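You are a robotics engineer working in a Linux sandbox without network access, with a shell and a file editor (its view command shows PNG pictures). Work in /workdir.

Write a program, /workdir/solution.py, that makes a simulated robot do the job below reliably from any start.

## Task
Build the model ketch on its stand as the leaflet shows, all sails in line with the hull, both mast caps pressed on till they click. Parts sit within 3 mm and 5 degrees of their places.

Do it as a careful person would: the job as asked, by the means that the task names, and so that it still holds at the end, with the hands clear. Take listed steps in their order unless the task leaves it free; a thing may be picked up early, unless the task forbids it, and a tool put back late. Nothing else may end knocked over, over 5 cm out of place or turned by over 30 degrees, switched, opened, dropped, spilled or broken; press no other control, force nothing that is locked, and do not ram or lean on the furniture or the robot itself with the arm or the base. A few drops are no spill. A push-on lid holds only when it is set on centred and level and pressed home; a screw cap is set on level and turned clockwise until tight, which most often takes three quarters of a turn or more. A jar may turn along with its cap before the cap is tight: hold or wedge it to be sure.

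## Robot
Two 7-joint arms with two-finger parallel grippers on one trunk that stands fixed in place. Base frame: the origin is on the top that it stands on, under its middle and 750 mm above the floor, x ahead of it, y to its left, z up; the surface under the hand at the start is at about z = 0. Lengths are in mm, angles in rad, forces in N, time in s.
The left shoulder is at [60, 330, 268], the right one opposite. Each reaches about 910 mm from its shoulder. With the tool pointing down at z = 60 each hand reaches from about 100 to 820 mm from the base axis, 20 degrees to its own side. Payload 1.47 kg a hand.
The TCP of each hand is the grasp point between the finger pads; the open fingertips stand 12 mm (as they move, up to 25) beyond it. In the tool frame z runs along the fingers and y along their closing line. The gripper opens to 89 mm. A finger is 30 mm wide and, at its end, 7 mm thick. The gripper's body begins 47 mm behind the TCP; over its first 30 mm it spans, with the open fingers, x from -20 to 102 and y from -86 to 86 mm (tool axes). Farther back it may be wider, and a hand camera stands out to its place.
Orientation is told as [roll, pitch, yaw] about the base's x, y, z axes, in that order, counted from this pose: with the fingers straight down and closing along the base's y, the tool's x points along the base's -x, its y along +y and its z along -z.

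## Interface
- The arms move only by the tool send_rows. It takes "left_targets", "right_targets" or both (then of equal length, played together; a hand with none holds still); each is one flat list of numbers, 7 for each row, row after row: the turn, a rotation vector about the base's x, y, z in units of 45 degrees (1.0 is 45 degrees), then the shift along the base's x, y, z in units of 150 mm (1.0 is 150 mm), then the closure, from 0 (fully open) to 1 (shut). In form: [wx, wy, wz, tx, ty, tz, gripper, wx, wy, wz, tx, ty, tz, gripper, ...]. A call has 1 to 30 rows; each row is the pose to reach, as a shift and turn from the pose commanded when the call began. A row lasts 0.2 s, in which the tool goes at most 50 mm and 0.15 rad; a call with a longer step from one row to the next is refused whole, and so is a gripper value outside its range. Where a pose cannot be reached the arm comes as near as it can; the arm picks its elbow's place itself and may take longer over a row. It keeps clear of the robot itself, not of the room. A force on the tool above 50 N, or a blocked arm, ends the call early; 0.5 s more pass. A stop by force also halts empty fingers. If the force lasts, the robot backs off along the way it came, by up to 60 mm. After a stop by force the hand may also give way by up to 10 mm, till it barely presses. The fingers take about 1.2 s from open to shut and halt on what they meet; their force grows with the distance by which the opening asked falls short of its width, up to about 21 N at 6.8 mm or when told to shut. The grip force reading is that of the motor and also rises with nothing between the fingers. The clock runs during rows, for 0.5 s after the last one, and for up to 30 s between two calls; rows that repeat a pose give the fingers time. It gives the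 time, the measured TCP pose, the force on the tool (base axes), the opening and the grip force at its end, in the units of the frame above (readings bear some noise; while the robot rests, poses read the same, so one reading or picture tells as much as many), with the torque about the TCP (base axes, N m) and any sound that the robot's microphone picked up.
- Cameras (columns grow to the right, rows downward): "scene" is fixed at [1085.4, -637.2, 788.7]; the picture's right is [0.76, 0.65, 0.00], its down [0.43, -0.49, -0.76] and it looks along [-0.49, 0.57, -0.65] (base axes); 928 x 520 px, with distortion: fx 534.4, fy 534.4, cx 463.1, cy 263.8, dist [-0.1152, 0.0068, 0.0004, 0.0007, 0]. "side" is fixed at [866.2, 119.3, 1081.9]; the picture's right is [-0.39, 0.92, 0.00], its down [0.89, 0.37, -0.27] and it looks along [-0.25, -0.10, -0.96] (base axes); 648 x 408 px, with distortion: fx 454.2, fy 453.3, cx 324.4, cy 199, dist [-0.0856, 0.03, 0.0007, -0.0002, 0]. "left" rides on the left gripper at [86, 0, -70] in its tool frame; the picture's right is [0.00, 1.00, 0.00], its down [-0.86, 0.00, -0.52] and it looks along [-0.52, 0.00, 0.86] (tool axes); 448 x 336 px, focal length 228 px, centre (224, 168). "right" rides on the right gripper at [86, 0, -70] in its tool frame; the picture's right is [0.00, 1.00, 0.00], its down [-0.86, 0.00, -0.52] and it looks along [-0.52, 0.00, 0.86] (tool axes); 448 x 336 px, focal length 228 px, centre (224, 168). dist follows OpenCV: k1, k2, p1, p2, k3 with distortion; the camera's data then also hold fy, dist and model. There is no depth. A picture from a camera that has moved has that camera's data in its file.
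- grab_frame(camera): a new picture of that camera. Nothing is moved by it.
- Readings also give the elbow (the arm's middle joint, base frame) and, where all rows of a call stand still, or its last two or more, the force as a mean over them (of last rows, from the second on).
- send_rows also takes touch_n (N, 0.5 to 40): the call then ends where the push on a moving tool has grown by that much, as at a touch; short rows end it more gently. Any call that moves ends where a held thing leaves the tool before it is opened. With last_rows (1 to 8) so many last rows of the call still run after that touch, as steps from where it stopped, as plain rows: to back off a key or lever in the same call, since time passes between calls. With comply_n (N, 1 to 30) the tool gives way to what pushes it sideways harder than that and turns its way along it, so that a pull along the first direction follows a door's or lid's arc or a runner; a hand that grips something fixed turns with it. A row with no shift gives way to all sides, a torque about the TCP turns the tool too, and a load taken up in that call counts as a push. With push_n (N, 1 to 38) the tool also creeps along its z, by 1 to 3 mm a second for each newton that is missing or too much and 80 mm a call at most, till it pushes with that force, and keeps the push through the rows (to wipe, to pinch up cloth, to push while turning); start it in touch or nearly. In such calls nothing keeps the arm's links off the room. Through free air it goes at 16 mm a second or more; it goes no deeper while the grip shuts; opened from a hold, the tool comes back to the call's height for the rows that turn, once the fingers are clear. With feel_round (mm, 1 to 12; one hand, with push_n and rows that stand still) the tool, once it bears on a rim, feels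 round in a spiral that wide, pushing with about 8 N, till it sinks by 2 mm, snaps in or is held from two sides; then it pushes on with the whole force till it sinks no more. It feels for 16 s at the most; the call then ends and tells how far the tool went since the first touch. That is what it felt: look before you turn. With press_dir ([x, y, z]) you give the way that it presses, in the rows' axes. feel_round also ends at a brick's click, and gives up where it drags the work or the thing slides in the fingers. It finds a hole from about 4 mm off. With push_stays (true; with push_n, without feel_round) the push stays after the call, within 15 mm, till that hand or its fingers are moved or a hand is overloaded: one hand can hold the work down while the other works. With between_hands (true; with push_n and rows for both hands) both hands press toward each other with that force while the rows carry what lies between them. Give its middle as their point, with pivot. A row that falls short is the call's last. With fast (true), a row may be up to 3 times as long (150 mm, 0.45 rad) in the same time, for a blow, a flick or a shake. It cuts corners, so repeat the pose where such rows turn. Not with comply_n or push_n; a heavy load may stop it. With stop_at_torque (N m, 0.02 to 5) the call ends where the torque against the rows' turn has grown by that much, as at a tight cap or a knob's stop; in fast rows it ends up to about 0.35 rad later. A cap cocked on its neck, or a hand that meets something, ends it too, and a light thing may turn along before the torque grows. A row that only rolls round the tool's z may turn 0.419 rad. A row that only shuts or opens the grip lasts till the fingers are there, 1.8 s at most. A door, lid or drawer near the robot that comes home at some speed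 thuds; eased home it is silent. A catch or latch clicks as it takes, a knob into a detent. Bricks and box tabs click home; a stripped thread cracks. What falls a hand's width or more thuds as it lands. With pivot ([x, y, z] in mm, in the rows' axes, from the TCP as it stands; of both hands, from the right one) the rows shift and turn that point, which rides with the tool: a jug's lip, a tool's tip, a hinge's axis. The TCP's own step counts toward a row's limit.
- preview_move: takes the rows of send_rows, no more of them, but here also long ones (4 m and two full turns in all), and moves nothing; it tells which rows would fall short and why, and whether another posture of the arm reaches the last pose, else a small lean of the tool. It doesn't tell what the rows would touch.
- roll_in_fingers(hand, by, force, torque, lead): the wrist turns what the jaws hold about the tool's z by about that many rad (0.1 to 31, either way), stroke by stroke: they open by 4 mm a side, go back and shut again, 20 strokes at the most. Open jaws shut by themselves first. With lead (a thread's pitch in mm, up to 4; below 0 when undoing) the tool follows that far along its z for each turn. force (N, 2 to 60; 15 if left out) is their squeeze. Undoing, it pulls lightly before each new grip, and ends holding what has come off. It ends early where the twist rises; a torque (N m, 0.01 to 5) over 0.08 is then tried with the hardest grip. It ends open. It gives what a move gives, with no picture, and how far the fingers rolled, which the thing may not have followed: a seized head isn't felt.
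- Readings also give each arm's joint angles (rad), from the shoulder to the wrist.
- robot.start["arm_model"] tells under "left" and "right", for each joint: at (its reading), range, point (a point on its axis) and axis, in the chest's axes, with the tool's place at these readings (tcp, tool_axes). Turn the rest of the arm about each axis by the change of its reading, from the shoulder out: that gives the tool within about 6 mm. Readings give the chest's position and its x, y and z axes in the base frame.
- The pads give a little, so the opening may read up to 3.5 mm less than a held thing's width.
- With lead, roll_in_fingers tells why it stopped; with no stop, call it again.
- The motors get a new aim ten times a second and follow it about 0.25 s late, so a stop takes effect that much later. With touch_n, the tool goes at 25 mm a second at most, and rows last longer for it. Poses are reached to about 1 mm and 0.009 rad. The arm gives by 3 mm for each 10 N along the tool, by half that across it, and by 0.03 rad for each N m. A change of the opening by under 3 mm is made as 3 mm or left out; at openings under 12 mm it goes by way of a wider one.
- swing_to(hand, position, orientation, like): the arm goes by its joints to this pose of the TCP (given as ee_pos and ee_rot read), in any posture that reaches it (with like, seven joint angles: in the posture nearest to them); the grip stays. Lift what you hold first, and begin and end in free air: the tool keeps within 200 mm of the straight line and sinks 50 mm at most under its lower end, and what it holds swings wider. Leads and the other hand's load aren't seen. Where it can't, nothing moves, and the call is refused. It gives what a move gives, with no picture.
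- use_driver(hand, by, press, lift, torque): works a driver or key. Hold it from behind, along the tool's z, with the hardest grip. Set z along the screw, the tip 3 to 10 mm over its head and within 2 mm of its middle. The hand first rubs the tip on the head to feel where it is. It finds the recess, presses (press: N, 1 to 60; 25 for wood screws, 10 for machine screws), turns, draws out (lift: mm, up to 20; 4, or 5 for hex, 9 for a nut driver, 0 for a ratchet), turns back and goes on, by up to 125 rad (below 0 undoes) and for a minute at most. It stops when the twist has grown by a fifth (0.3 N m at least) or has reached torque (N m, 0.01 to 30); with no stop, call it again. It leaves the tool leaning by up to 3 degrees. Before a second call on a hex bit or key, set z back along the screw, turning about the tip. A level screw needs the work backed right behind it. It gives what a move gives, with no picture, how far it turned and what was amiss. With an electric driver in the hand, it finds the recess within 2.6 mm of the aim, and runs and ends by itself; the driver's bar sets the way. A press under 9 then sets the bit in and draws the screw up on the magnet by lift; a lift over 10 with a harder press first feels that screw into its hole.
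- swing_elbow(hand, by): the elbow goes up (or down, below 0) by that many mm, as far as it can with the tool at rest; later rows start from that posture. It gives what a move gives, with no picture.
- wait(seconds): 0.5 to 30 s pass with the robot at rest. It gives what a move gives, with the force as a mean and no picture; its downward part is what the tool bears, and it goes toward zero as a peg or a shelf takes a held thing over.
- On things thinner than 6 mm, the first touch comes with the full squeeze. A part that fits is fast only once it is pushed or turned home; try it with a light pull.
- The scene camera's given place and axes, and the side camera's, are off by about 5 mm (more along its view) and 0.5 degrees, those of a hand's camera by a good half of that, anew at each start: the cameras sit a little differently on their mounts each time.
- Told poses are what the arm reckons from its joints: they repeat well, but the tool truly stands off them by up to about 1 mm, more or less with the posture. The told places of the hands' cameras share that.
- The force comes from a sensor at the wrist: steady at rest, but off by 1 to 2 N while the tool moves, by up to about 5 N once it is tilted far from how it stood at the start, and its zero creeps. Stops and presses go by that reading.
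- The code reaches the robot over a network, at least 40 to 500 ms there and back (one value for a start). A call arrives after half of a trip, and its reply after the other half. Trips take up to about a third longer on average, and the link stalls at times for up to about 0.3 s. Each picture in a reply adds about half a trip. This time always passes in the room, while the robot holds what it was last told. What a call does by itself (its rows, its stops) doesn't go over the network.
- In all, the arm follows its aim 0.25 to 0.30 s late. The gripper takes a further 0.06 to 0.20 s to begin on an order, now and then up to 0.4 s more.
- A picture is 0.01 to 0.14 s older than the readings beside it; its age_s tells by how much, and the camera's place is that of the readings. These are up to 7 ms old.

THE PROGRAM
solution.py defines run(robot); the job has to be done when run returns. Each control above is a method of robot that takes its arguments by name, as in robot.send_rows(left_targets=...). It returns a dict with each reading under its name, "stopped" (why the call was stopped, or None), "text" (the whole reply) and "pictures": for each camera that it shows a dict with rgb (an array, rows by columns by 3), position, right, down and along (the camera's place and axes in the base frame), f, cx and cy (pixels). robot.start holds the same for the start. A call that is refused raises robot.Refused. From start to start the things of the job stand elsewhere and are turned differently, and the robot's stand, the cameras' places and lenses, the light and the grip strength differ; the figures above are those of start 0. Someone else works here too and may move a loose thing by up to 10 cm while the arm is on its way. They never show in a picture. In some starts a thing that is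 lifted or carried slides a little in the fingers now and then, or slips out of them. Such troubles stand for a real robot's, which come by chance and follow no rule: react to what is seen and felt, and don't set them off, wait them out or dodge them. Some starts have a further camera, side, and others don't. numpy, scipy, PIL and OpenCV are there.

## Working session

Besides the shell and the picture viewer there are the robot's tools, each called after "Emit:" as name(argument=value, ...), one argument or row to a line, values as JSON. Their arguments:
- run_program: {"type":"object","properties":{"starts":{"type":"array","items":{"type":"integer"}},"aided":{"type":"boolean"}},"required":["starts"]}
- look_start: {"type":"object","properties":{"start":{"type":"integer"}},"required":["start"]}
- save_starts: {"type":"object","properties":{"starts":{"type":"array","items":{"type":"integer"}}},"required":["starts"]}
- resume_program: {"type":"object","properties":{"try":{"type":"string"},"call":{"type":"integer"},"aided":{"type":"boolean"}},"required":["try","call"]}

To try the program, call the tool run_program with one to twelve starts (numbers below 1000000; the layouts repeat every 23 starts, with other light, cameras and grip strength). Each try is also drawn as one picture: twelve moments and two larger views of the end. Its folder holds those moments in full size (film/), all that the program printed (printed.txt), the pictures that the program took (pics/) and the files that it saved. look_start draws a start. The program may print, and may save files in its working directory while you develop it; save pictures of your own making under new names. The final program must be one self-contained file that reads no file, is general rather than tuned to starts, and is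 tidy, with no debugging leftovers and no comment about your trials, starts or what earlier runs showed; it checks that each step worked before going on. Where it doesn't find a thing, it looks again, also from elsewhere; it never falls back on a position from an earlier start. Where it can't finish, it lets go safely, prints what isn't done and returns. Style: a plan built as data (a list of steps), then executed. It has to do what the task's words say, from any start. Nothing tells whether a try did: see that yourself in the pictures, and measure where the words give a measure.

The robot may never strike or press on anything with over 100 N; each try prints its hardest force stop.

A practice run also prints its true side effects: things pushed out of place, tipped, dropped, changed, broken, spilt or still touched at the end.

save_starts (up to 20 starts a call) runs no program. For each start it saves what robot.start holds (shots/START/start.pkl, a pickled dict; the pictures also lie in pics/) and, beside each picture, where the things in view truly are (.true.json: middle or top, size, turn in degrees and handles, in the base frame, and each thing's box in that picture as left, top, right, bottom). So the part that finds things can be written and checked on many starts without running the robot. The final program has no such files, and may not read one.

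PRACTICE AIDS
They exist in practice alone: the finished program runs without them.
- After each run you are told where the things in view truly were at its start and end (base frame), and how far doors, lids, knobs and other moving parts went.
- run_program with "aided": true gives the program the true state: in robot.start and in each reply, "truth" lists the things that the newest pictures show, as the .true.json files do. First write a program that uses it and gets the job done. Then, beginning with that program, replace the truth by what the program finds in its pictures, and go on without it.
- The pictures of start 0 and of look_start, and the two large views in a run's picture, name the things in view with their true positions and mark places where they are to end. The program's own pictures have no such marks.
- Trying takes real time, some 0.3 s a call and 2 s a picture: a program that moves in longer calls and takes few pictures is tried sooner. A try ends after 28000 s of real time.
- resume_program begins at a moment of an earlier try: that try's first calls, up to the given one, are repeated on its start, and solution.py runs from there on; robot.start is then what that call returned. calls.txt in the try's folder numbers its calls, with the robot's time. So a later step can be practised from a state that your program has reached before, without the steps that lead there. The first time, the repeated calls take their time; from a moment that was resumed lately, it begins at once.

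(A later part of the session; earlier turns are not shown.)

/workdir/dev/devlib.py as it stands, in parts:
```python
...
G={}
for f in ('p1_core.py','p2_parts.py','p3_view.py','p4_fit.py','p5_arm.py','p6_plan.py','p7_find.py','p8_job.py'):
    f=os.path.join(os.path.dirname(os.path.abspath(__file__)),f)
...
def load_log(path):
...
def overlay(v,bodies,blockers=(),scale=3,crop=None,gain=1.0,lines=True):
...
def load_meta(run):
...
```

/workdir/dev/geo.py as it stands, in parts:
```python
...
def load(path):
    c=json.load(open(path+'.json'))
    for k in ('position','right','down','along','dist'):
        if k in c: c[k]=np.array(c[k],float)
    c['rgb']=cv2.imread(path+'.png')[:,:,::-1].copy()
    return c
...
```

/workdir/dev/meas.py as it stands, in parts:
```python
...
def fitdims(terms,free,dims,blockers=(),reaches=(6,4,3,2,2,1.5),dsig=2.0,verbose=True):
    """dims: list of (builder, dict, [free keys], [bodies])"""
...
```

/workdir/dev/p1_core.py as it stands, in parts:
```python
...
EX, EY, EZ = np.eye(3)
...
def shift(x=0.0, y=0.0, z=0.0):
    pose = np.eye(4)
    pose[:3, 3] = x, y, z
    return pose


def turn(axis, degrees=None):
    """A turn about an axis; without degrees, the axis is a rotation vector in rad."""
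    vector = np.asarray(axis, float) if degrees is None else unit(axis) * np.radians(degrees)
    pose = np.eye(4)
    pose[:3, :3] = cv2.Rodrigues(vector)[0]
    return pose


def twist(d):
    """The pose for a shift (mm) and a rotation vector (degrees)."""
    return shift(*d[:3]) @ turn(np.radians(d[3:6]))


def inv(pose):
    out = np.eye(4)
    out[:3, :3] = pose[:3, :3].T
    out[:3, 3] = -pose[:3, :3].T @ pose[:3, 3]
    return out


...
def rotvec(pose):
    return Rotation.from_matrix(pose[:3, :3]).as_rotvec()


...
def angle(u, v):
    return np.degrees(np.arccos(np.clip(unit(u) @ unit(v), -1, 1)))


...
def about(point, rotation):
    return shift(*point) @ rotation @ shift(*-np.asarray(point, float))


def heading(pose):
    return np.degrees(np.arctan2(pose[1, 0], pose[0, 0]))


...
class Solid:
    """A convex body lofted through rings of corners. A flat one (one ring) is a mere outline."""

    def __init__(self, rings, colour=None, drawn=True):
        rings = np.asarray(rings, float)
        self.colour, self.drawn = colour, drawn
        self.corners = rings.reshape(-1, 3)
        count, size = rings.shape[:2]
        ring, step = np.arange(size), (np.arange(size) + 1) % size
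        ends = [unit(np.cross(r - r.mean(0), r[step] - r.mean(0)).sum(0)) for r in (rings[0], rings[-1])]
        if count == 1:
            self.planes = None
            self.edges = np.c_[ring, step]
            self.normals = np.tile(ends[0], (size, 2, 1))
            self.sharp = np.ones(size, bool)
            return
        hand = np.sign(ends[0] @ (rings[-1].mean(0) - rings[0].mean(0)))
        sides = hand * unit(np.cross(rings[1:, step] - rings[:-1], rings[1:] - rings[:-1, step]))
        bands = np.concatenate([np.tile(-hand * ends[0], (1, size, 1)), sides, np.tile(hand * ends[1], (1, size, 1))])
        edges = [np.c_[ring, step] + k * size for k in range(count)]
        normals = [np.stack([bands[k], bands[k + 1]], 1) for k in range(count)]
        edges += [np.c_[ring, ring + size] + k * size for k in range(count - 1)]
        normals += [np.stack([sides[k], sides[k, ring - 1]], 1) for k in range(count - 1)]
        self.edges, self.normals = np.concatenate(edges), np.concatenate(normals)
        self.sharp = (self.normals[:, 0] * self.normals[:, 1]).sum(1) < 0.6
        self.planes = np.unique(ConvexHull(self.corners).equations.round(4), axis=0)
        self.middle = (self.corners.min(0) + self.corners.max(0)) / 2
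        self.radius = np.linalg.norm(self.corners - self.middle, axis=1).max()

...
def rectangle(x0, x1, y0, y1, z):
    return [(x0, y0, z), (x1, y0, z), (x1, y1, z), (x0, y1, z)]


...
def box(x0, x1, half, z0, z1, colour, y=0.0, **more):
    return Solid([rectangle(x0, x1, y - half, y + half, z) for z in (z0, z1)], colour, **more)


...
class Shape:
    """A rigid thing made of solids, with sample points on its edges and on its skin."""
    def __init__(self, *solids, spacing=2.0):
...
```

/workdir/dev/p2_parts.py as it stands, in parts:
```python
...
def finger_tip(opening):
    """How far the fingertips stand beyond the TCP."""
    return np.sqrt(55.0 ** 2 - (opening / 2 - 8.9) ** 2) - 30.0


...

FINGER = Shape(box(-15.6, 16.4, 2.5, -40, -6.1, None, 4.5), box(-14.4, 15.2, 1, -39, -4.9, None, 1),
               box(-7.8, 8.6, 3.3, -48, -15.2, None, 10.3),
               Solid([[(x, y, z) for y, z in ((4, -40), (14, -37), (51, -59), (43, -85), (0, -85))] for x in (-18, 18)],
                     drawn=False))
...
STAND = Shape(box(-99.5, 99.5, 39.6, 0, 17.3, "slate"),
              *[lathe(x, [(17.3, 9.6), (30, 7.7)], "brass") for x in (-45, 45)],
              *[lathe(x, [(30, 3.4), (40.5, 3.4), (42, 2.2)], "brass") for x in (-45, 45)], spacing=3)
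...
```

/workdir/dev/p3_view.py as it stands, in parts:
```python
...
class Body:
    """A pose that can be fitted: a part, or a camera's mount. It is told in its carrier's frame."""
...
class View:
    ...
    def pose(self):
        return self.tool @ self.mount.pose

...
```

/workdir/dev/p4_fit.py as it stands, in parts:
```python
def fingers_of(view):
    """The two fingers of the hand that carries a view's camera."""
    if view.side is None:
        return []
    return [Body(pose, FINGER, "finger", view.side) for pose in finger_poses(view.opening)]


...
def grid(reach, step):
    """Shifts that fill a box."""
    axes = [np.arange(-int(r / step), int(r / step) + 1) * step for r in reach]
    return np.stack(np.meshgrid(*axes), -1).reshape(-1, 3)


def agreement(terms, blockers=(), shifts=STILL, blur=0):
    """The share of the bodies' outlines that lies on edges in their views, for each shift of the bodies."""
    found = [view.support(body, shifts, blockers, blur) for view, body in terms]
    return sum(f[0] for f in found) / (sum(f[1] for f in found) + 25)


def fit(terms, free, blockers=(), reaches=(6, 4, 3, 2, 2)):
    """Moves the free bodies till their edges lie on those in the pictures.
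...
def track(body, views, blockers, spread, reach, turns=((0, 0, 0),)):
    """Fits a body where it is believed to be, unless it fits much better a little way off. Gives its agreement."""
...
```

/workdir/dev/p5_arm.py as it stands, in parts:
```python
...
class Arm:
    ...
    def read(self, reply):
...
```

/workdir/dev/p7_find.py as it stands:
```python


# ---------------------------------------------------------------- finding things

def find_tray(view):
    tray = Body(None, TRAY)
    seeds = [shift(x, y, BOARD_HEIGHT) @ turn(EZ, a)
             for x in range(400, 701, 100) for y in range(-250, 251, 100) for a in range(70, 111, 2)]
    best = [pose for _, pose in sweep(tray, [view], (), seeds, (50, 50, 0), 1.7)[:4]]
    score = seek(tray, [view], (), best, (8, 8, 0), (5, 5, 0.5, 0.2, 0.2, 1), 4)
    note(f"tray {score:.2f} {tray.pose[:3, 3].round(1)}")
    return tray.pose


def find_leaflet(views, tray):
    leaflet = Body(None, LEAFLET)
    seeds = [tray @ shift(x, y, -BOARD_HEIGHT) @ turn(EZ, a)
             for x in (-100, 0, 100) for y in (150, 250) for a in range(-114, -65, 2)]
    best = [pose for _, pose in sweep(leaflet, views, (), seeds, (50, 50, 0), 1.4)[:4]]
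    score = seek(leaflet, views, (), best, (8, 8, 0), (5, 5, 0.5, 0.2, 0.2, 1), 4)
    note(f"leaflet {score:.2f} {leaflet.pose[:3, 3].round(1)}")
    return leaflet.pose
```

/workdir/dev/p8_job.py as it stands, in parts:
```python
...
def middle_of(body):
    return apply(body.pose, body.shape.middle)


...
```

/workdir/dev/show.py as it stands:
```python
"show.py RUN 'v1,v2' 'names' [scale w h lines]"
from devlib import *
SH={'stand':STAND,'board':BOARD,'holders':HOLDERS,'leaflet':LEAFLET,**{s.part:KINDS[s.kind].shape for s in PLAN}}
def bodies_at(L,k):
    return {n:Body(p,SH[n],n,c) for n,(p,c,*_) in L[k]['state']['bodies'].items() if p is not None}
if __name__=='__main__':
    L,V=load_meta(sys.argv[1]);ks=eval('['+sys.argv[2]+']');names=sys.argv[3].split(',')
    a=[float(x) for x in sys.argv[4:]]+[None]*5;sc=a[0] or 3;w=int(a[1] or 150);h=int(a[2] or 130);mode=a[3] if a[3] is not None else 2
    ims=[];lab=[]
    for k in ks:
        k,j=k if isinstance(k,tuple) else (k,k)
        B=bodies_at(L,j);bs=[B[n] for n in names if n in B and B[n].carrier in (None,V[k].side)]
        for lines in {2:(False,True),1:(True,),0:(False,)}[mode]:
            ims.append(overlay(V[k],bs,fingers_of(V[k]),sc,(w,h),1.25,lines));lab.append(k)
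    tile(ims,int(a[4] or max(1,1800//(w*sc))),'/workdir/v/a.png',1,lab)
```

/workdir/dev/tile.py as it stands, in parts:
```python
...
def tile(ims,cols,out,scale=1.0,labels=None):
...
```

View /workdir/v/a.png

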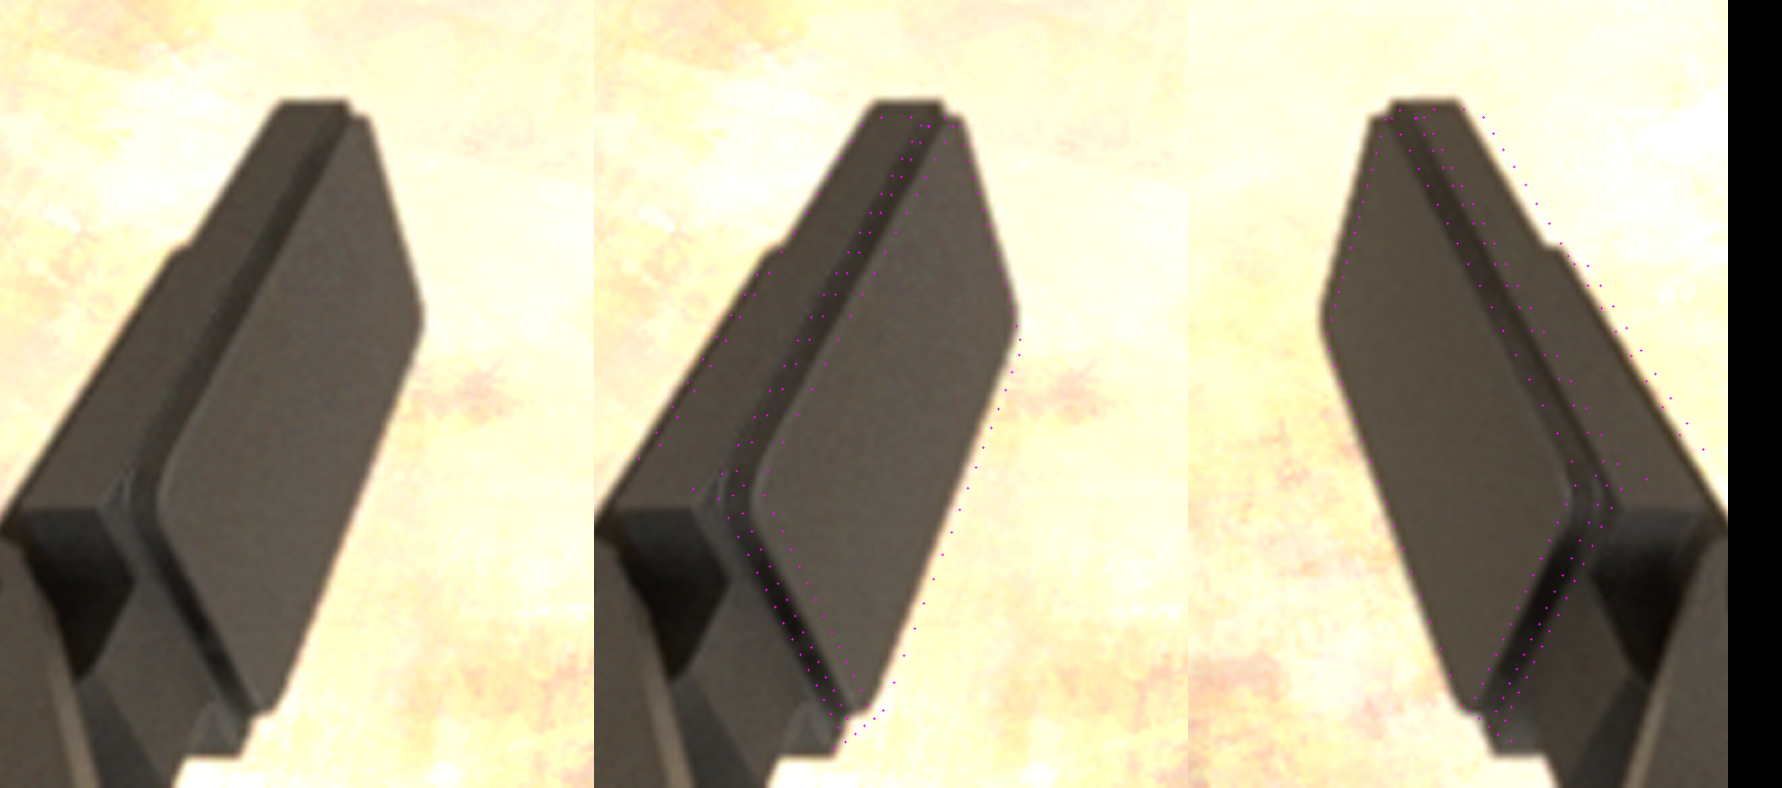

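```bash
cd /workdir/dev; cat > m13.py <<'E'
from meas import *
def mk_f(d):
    c=d['c'];x,z0,z1=d['px'],d['p0'],d['p1']
    pad=Solid([[(a,y,b) for a,b in ((-x+c,z1),(x-c,z1),(x,z1-c),(x,z0+c),(x-c,z0),(-x+c,z0),(-x,z0+c),(-x,z1-c))] for y in (d['y0'],d['y1'])])
    pl=Solid([rectangle(-d['x'],d['x'],d['y1'],d['y2'],z) for z in (d['z0'],d['z1'])])
    rib=Solid([rectangle(-d['rx'],d['rx'],d['y2'],d['y3'],z) for z in (-48,d['rz'])])
    for s in (pad,pl,rib): s.sharp[:]=False
    return Shape(pad,pl,rib,FINGER.solids[3],spacing=1.5)
L,V=load_meta('016');v=[v for v in V if v.side=='right'][0]
M=v.mount.pose
for u,w in ((128.5,211.9),(138.3,249.3),(110,321.5),(89.3,280.7)):
    r=M[:3,:3]@np.r_[(np.array([u,w])-.5-v.centre)/v.focal,1];p=M[:3,3]+r*(-44.5-M[1,3])/r[1];print(p-(0,0,finger_tip(88.8)))
D=dict(c=1.2,px=14.8,p0=-37,p1=-5,y0=0,y1=2,x=16,y2=7,z0=-42,z1=-4,rx=8.2,y3=13.6,rz=-15)
sets=[];terms=[];free={};fs=[]
for path in ('009_start0','010_start2','010_start3','010_start4'):
    L,V,M=load_log(f'../runs/{path}/log.pkl')
    B=L[0]['B']; st=Body(shift(*B+(-50,-15,0))@turn(EZ,90),STAND,'stand');told={s:M[s].pose.copy() for s in M}
    vs=[v for v,e in zip(V,L) if e['tag']=='stand'];print([round(v.opening) for v in vs])
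    for _ in range(2): fit([(v,st) for v in vs],{st:[2,2,.01,.01,.01,1],M['left']:[3,3,3,.4,.4,.4],M['right']:[3,3,3,.4,.4,.4]},reaches=(8,6,4,3,2,2))
    terms+=[(v,st) for v in vs];free.update({st:[1,1,.01,.01,.01,.3],**{m:[1,1,1,.2,.2,.2] for m in M.values()}})
    for v in vs:
        for f in fingers_of(v): terms.append((v,f));fs.append(f)
    sets.append((vs,M,told,{s:M[s].pose.copy() for s in M}))
fitdims([t for t in terms if t[1].name=='finger'],{},[(mk_f,D,[k for k in D if k not in('y0',)],fs)],reaches=(5,4,3),verbose=False)
print({k:round(x,1) for k,x in D.items()})
fitdims(terms,free,[(mk_f,D,[k for k in D],fs)],reaches=(3,3,2,2,1.5,1.5),verbose=False)
print({k:round(x,1) for k,x in D.items()})
for vs,M,told,m0 in sets:
    for s in M: print(s,(M[s].pose-told[s])[:3,3],np.degrees(rotvec(M[s].pose@inv(told[s]))),'vs stand only',(M[s].pose-m0[s])[:3,3],'%.2f'%agreement([t for t in terms if t[1].name=='finger' and t[0].mount is M[s]])[0])
pickle.dump([{k:m.pose for k,m in s[1].items()} for s in sets],open('mounts13.pkl','wb'))
ims=[]
for k in (0,1,2,13):
    v=sets[1][0][k];ims.append(overlay(v,[f for w,f in terms if w is v and f.name=='finger'],(),4,None,1.6)[4*190:,4*70:4*290])
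tile(ims,2,'../v/a.png')
E
python m13.py
```

```text
[ 12.42 -44.5   -1.74]
[-13.38 -44.5   -2.56]
[-13.4  -44.5  -38.05]
[ 14.06 -44.5  -38.06]
[89, 50, 20, 89, 0, 60, 89, 30, 89, 89, 89, 50, 20, 89, 0, 60, 89, 30, 89, 89]
[89, 50, 20, 89, 0, 60, 88, 30, 89, 89, 89, 50, 20, 89, 0, 60, 88, 30, 89, 89]
[89, 50, 20, 89, 0, 60, 89, 30, 89, 89, 89, 50, 20, 89, 0, 60, 89, 30, 88, 88]
[89, 50, 20, 89, 0, 60, 89, 30, 89, 89, 89, 50, 20, 89, 0, 60, 89, 30, 89, 89]
{'c': 0.5, 'px': 14.4, 'p0': -36.7, 'p1': -2.4, 'y0': 0, 'y1': 2.4, 'x': 17.3, 'y2': 6.5, 'z0': -41.4, 'z1': -4.4, 'rx': 8.6, 'y3': 13.5, 'rz': -13.1}
{'c': 1.3, 'px': 14.6, 'p0': -36.5, 'p1': -1.8, 'y0': 0.1, 'y1': 2.7, 'x': 17.6, 'y2': 6.3, 'z0': -41.2, 'z1': -5.0, 'rx': 7.9, 'y3': 13.9, 'rz': -12.1}
left [ 0.39 -0.89 -2.25] [-0.08 -0.01  0.17] vs stand only [-0.22 -0.56 -0.25] 0.47
right [ 5.17 -0.58 -1.58] [ 0.09  0.25 -0.23] vs stand only [-0.11  0.61  0.05] 0.45
left [ 1.09 -1.11 -2.12] [-0.48  0.33  0.27] vs stand only [-0.33 -1.01 -0.46] 0.45
right [ 0.2  -2.75 -1.89] [-0.05  0.21 -0.19] vs stand only [-0.48 -0.21 -0.23] 0.46
left [-1.45  0.78  2.8 ] [-0.39  0.51 -0.  ] vs stand only [-0.67 -0.12 -0.46] 0.50
right [-3.04  1.77  4.97] [-0.06  0.15 -0.3 ] vs stand only [-0.2   0.05  0.01] 0.47
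left [1.22 1.86 2.97] [ 0.2  -0.21  0.39] vs stand only [0.22 0.52 0.4 ] 0.45
right [-2.77  1.19  3.14] [-0.02  0.33 -0.14] vs stand only [0.04 0.19 0.76] 0.48
```

View /workdir/v/a.png

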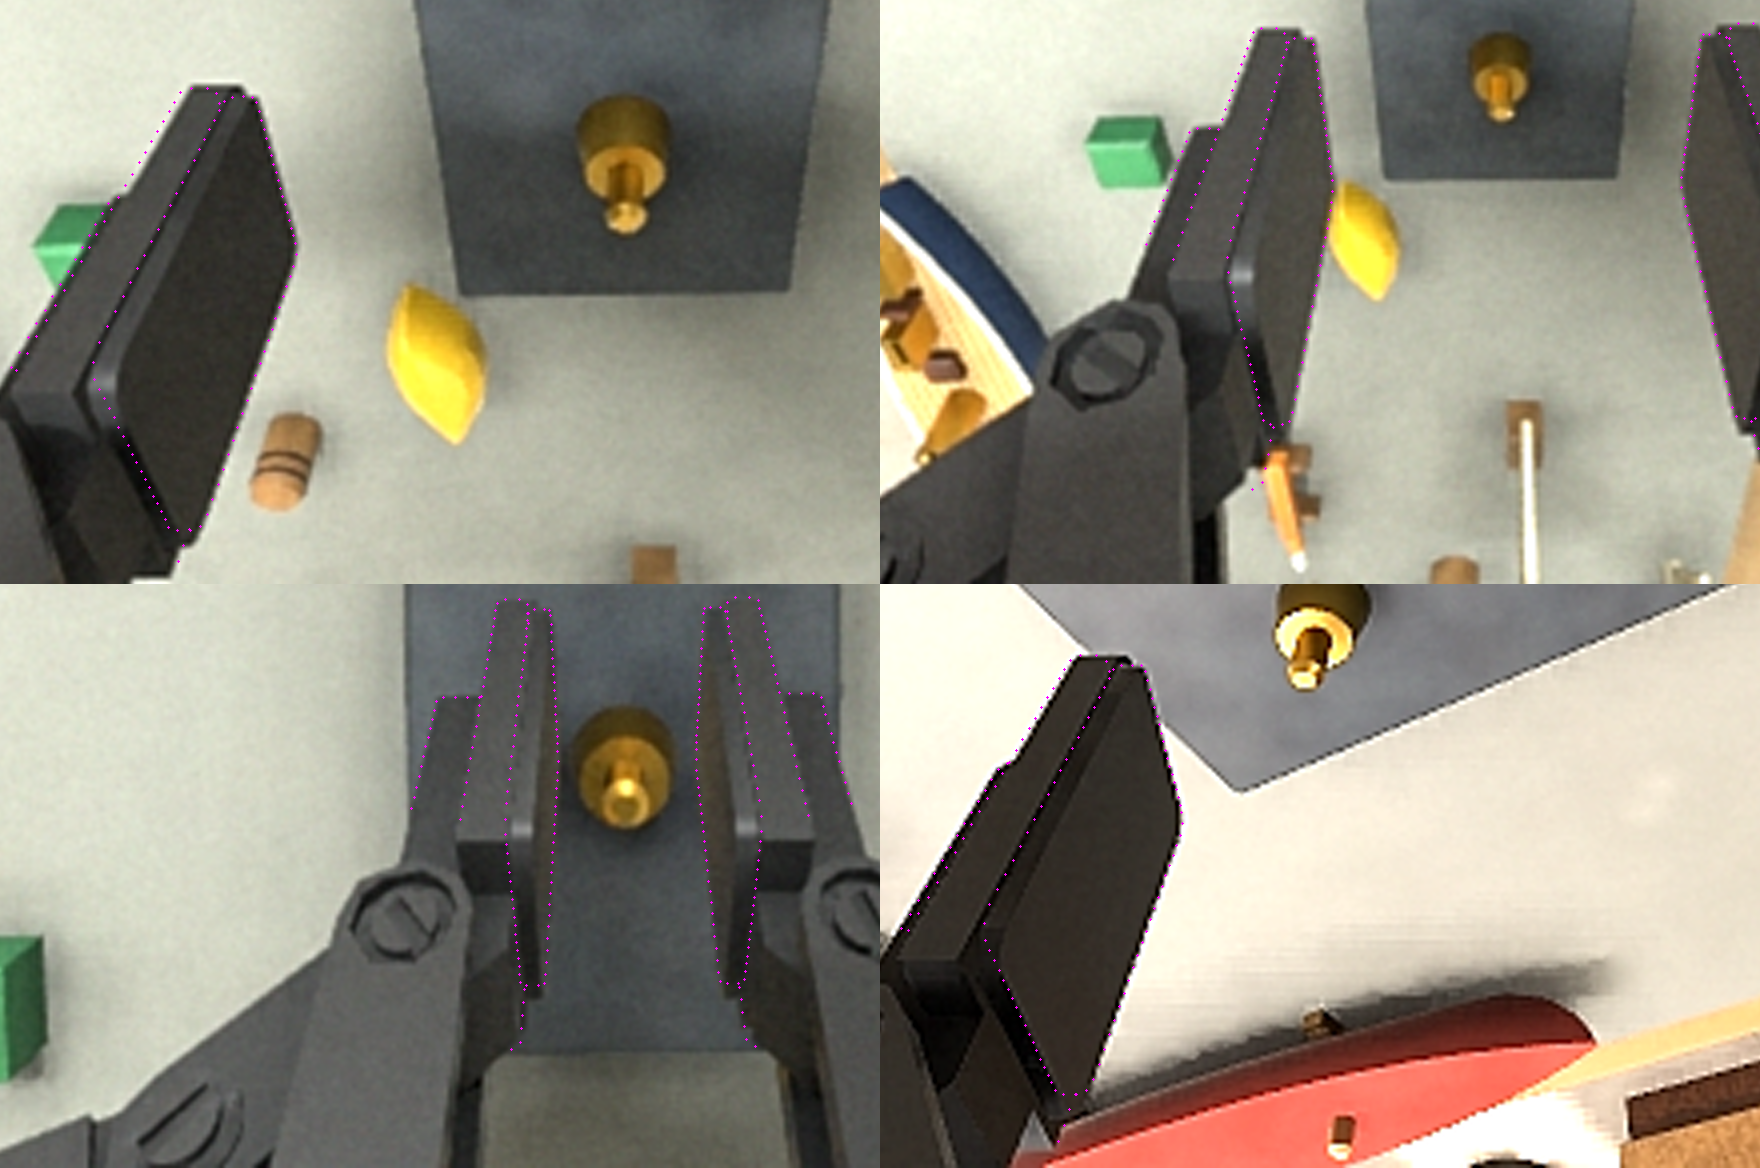

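```bash
cd /workdir/dev; sed -i "s/^D=dict(c=1.2.*/D=dict(c=1.2,px=14,p0=-37.5,p1=-1.3,y0=0,y1=2,x=15,y2=7,z0=-39,z1=-0.5,rx=7.5,y3=14,rz=-11)/; s/reaches=(5,4,3),verbose/reaches=(2,2),dsig=.5,verbose/; s/reaches=(3,3,2,2,1.5,1.5),verbose/reaches=(2,2,1.5,1.5),dsig=1,verbose/" m13.py; python m13.py | tail -10
```

```text
{'c': 0.7, 'px': 14.0, 'p0': -37.3, 'p1': -1.8, 'y0': 0, 'y1': 2.1, 'x': 15.1, 'y2': 7.2, 'z0': -39.0, 'z1': -1.1, 'rx': 7.9, 'y3': 13.9, 'rz': -11.6}
{'c': 1.3, 'px': 14.5, 'p0': -37.1, 'p1': -1.8, 'y0': 0.1, 'y1': 2.2, 'x': 15.8, 'y2': 7.1, 'z0': -38.8, 'z1': -2.7, 'rx': 7.9, 'y3': 13.9, 'rz': -12.0}
left [ 0.5  -0.93 -2.21] [-0.08 -0.04  0.16] vs stand only [-0.11 -0.6  -0.22] 0.48
right [ 5.15 -0.58 -1.6 ] [ 0.09  0.25 -0.24] vs stand only [-0.13  0.61  0.03] 0.48
left [ 1.2  -0.8  -1.91] [-0.45  0.28  0.34] vs stand only [-0.22 -0.71 -0.26] 0.40
right [ 0.22 -2.6  -1.84] [-0.03  0.2  -0.13] vs stand only [-0.45 -0.06 -0.18] 0.46
left [-1.3   0.8   2.87] [-0.38  0.47  0.  ] vs stand only [-0.53 -0.09 -0.4 ] 0.48
right [-3.04  1.87  4.96] [-0.03  0.16 -0.28] vs stand only [-0.2   0.15 -0.  ] 0.47
left [1.37 1.77 2.94] [ 0.19 -0.24  0.35] vs stand only [0.36 0.44 0.37] 0.46
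right [-2.73  1.23  2.91] [ 0.06  0.34 -0.19] vs stand only [0.07 0.23 0.53] 0.46
```

View /workdir/v/a.png

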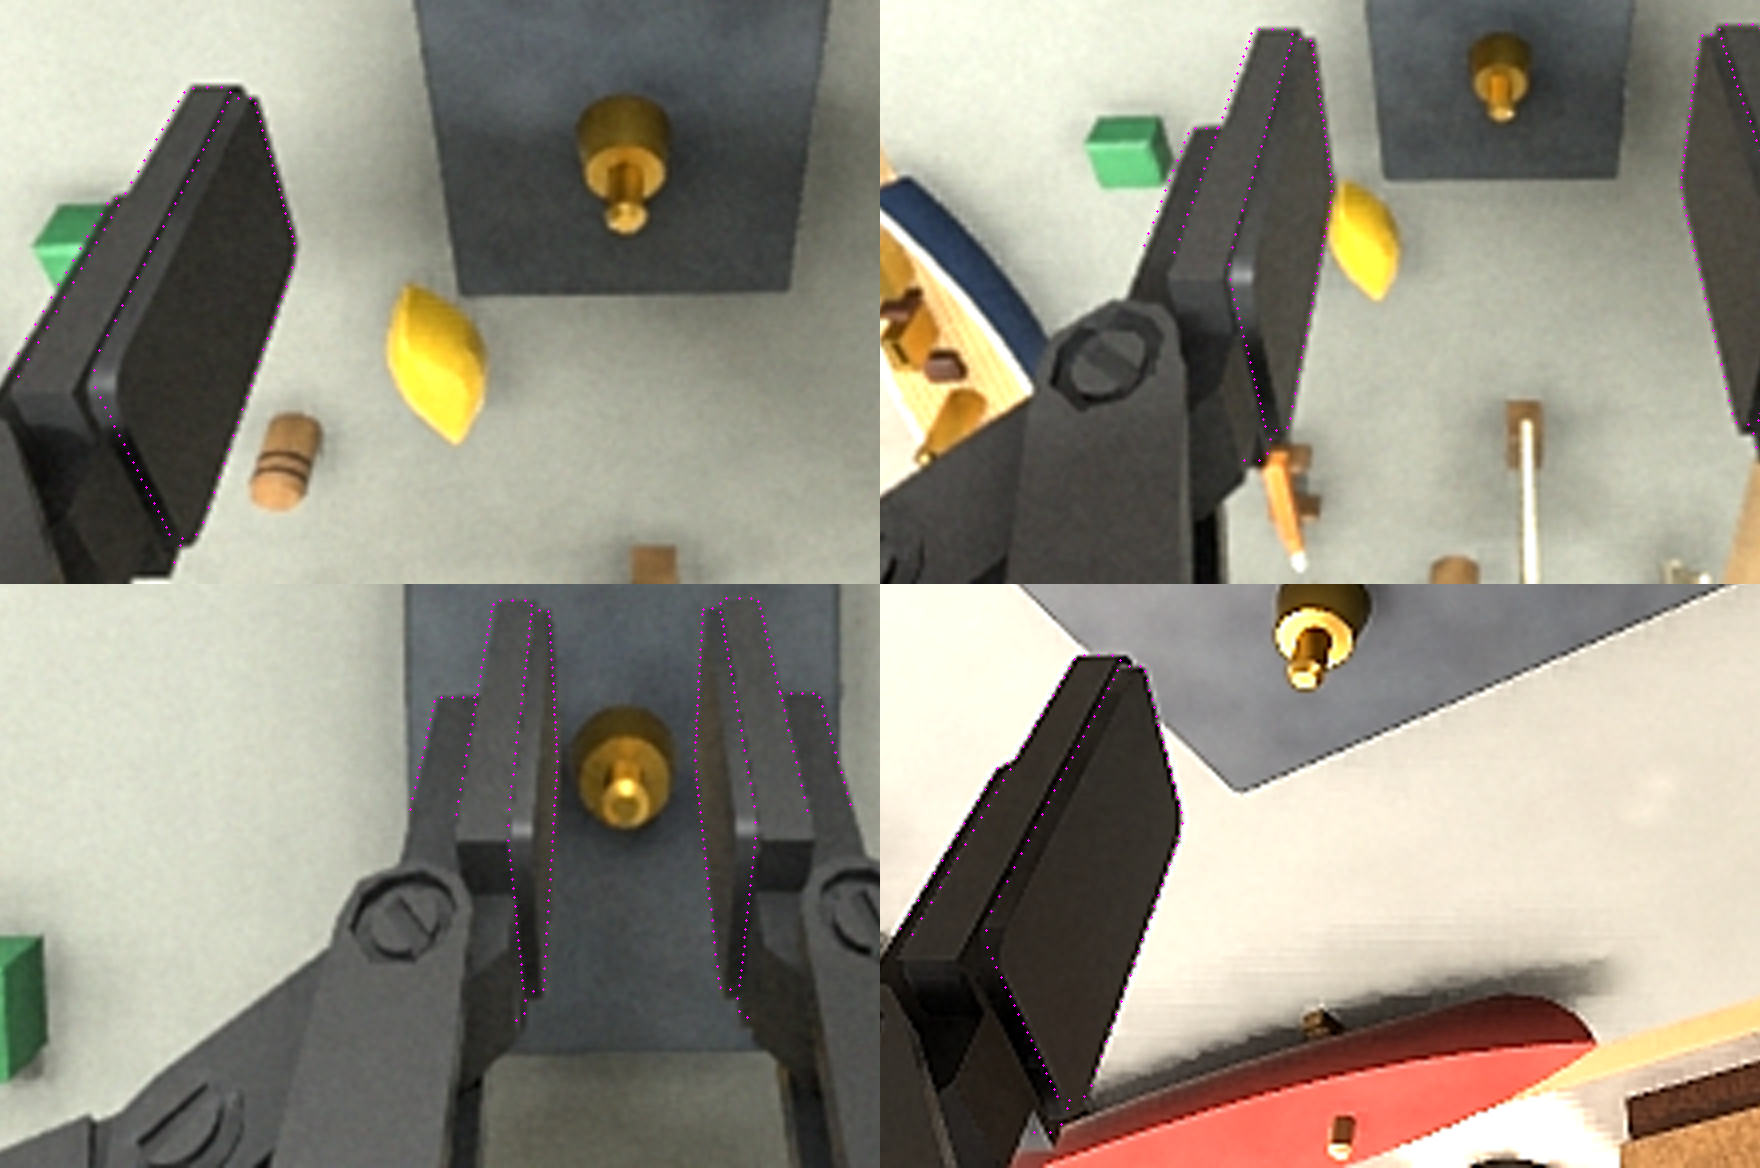

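```bash
cd /workdir/dev; python - <<'E'
s=open('p1_core.py').read()
s=s.replace('''    def __init__(self, rings, colour=None, drawn=True):''','''    def __init__(self, rings, colour=None, drawn=True, creased=True):''')
s=s.replace("self.sharp = (self.normals[:, 0] * self.normals[:, 1]).sum(1) < 0.6","self.sharp = creased & ((self.normals[:, 0] * self.normals[:, 1]).sum(1) < 0.6)")
open('p1_core.py','w').write(s)
s=open('p2_parts.py').read()
a=s.index('FINGER = Shape(');b=s.index('               Solid([[(x, y, z) for y, z in ((4, -40)')
s=s[:a]+'''PAD = [(-13, -1.7), (13, -1.7), (14.3, -3), (14.3, -36), (13, -37.2), (-13, -37.2), (-14.3, -36), (-14.3, -3)]
FINGER = Shape(Solid([[(x, y, z) for x, z in PAD] for y in (0.1, 2.1)], creased=False),
               box(-15.4, 15.4, 2.5, -39, -1.9, None, 4.6, creased=False), box(-7.9, 7.9, 3.4, -48, -11.9, None, 10.5, creased=False),
'''+s[b:]
open('p2_parts.py','w').write(s)
E
cat > t11.py <<'E'
from devlib import *
def ff(views,m,told,v=0):
    terms=[(w,f) for w in views for f in fingers_of(w)];m.pose=told.copy()
    for reach, step, blur in ((9, 1.0, 1.5), (1.6, 0.4, 0)):
        shifts = grid([reach] * 3, step)
        m.pose = shift(*-shifts[agreement(terms, (), shifts, blur).argmax()]) @ m.pose
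    a=(m.pose-told)[:3,3]
    fit(terms, {m: (2, 2, 2, 0.3, 0.3, 0.3)}, reaches=(3, 2, 2))
    return a,(m.pose-told)[:3,3],agreement(terms)[0].round(2)
R=pickle.load(open('mounts13.pkl','rb'))
for k,path in enumerate(('009_start0','010_start2','010_start3','010_start4')):
    L,V,M=load_log(f'../runs/{path}/log.pkl');told={s:M[s].pose.copy() for s in M}
    for s in M:
        vs=[v for v,e in zip(V,L) if e['tag']=='stand' and v.side==s]
        print(path,s,(R[k][s]-told[s])[:3,3],*ff(vs[:4],M[s],told[s]),*ff(vs[4:8],M[s],told[s])[1:])
for run,n in (('011',12),('015',14)):
    L,V=load_meta(run);V=V[:n];told={s:L[0]['state']['arms'][k][1] for k,s in enumerate(('left','right'))};M={s:Body(told[s].copy()) for s in told}
    for v in V: v.mount=M[v.side]
    for s in M: print(run,s,*ff([v for v in V[:n-6] if v.side==s],M[s],told[s]))
    st=Body(shift(500,-65,11)@turn(EZ,90),STAND)
    fit([(v,f) for v in V for f in fingers_of(v)]+[(v,st) for v in V],{st:(2,2,.2,.05,.05,.5),**{m:(1,1,1,.35,.35,.35) for m in M.values()}},(),(5,4,3,2,2))
    print(st.pose[:3,3],[np.r_[(M[s].pose-told[s])[:3,3],np.degrees(rotvec(M[s].pose@inv(told[s])))] for s in M])
E
python t11.py
```

```text
009_start0 left [ 0.5  -0.93 -2.21] [ 0.4 -1.  -2.2] [ 0.38 -1.05 -2.34] 0.49 [ 0.38 -1.08 -2.15] 0.39
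009_start0 right [ 5.15 -0.58 -1.6 ] [ 5.4 -0.4 -0.8] [ 5.26 -0.41 -1.29] 0.47 [ 5.16 -0.43 -1.17] 0.4
010_start2 left [ 1.2  -0.8  -1.91] [ 1.8 -1.  -1.8] [ 1.53 -1.12 -2.07] 0.49 [ 1.48 -1.01 -1.61] 0.36
010_start2 right [ 0.22 -2.6  -1.84] [ 0.4 -2.4 -1.6] [ 0.18 -2.45 -1.77] 0.47 [ 0.01 -2.43 -1.3 ] 0.38
010_start3 left [-1.3   0.8   2.87] [-1.   1.4  3.6] [-1.14  0.75  3.16] 0.53 [-1.15  1.21  3.42] 0.4
010_start3 right [-3.04  1.87  4.96] [-3.   2.4  5.6] [-3.07  2.12  5.09] 0.49 [-3.09  2.14  5.05] 0.39
010_start4 left [1.37 1.77 2.94] [1. 1. 3.] [0.98 1.27 2.78] 0.5 [1.28 1.3  2.94] 0.39
010_start4 right [-2.73  1.23  2.91] [-2.4  1.6  4. ] [-2.62  1.16  3.55] 0.49 [-2.63  1.45  3.6 ] 0.41
011 left [-1.6  1.   1.4] [-1.63  0.99  0.71] 0.59
011 right [ 1.   2.  -0.6] [ 1.01  2.19 -1.03] 0.52
[499.98 -65.77  10.98] [array([-1.52,  1.31,  0.33,  0.39,  0.14, -0.15]), array([ 1.03,  2.64, -1.68,  0.17,  0.02,  0.22])]
015 left [-1.2  1.   0.2] [-1.58  1.04  0.11] 0.56
015 right [ 1.  2. -1.] [ 0.87  2.03 -1.75] 0.51
[499.61 -65.13  11.16] [array([-0.97,  0.6 ,  0.56,  0.08, -0.26, -0.34]), array([ 1.34,  2.08, -1.49,  0.04, -0.14,  0.01])]
```

```bash
cd /workdir/dev; cat > m14.py <<'E'
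from meas import *
from show import SH
L,V=load_meta('016');told={s:L[0]['state']['arms'][k][1] for k,s in enumerate(('left','right'))}
MM={'left':about(told['left'][:3,3],twist(np.r_[-1.3,.9,.4,.2,-.05,-.25]))@told['left'],'right':about(told['right'][:3,3],twist(np.r_[.9,2,-1.9,.05,.05,.1]))@told['right']}
for v in V: v.mount=Body(MM[v.side].copy())
B={n:Body(p,SH[n],n) for n,(p,c,*_) in L[0]['state']['bodies'].items() if p is not None}
I=dict(zip(('rudder','cabin','cask','short mast','small sail','large sail','lifebuoy','dinghy','hatch','bowsprit','foresail','topsail','long mast'),(24,28,32,34,38,42,46,49,52,54,57,61,64)))
ends=list(I.values())[1:]+[68];VS={n:V[a:b] for (n,a),b in zip(I.items(),ends)}
def refit(n):
    b=B[n];vs=VS[n];bl=[x for x in B.values() if x is not b]
    track(b,vs,bl,(2,2,1,2,2,2),(3,3,2))
    fit([(v,b) for v in vs],{b:(2,2,1,2,2,2),**{v.mount:(.5,.5,.5,.1,.1,.1) for v in vs}},bl,(3,2,2))
    print(n,middle_of(b),'hd %.1f tilt %.1f'%(heading(b.pose),angle(b.pose[:3,2],EZ)),[round(float(agreement([(v,b)],bl)[0]),2) for v in vs])
if __name__=='__main__':
  ims=[]
  for n in sys.argv[4:]:
    refit(n)
    ims+=[overlay(v,[B[n]],[x for x in B.values()]+fingers_of(v),float(sys.argv[1]),(int(sys.argv[2]),int(sys.argv[3])),1.2) for v in VS[n]]
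  tile(ims,int(1800/float(sys.argv[1])/int(sys.argv[2])),'../v/a.png')
E
python m14.py 4 90 80 rudder cabin cask lifebuoy dinghy hatch
```

```text
rudder [ 599.82 -401.81   49.14] hd 89.9 tilt 3.4 [0.67, 0.56, 0.54, 0.57]
cabin [ 583.89 -279.4    25.7 ] hd -151.7 tilt 0.9 [0.69, 0.47, 0.63, 0.63]
cask [ 551.99 -219.96   21.29] hd -170.0 tilt 2.0 [0.65, 0.52]
lifebuoy [688.75 -22.81  15.9 ] hd -144.1 tilt 1.2 [0.58, 0.44, 0.44]
dinghy [709.95 -74.47  20.31] hd 9.0 tilt 1.3 [0.5, 0.68, 0.69]
hatch [554.61 130.29  16.87] hd -102.9 tilt 1.3 [0.55, 0.34]
```

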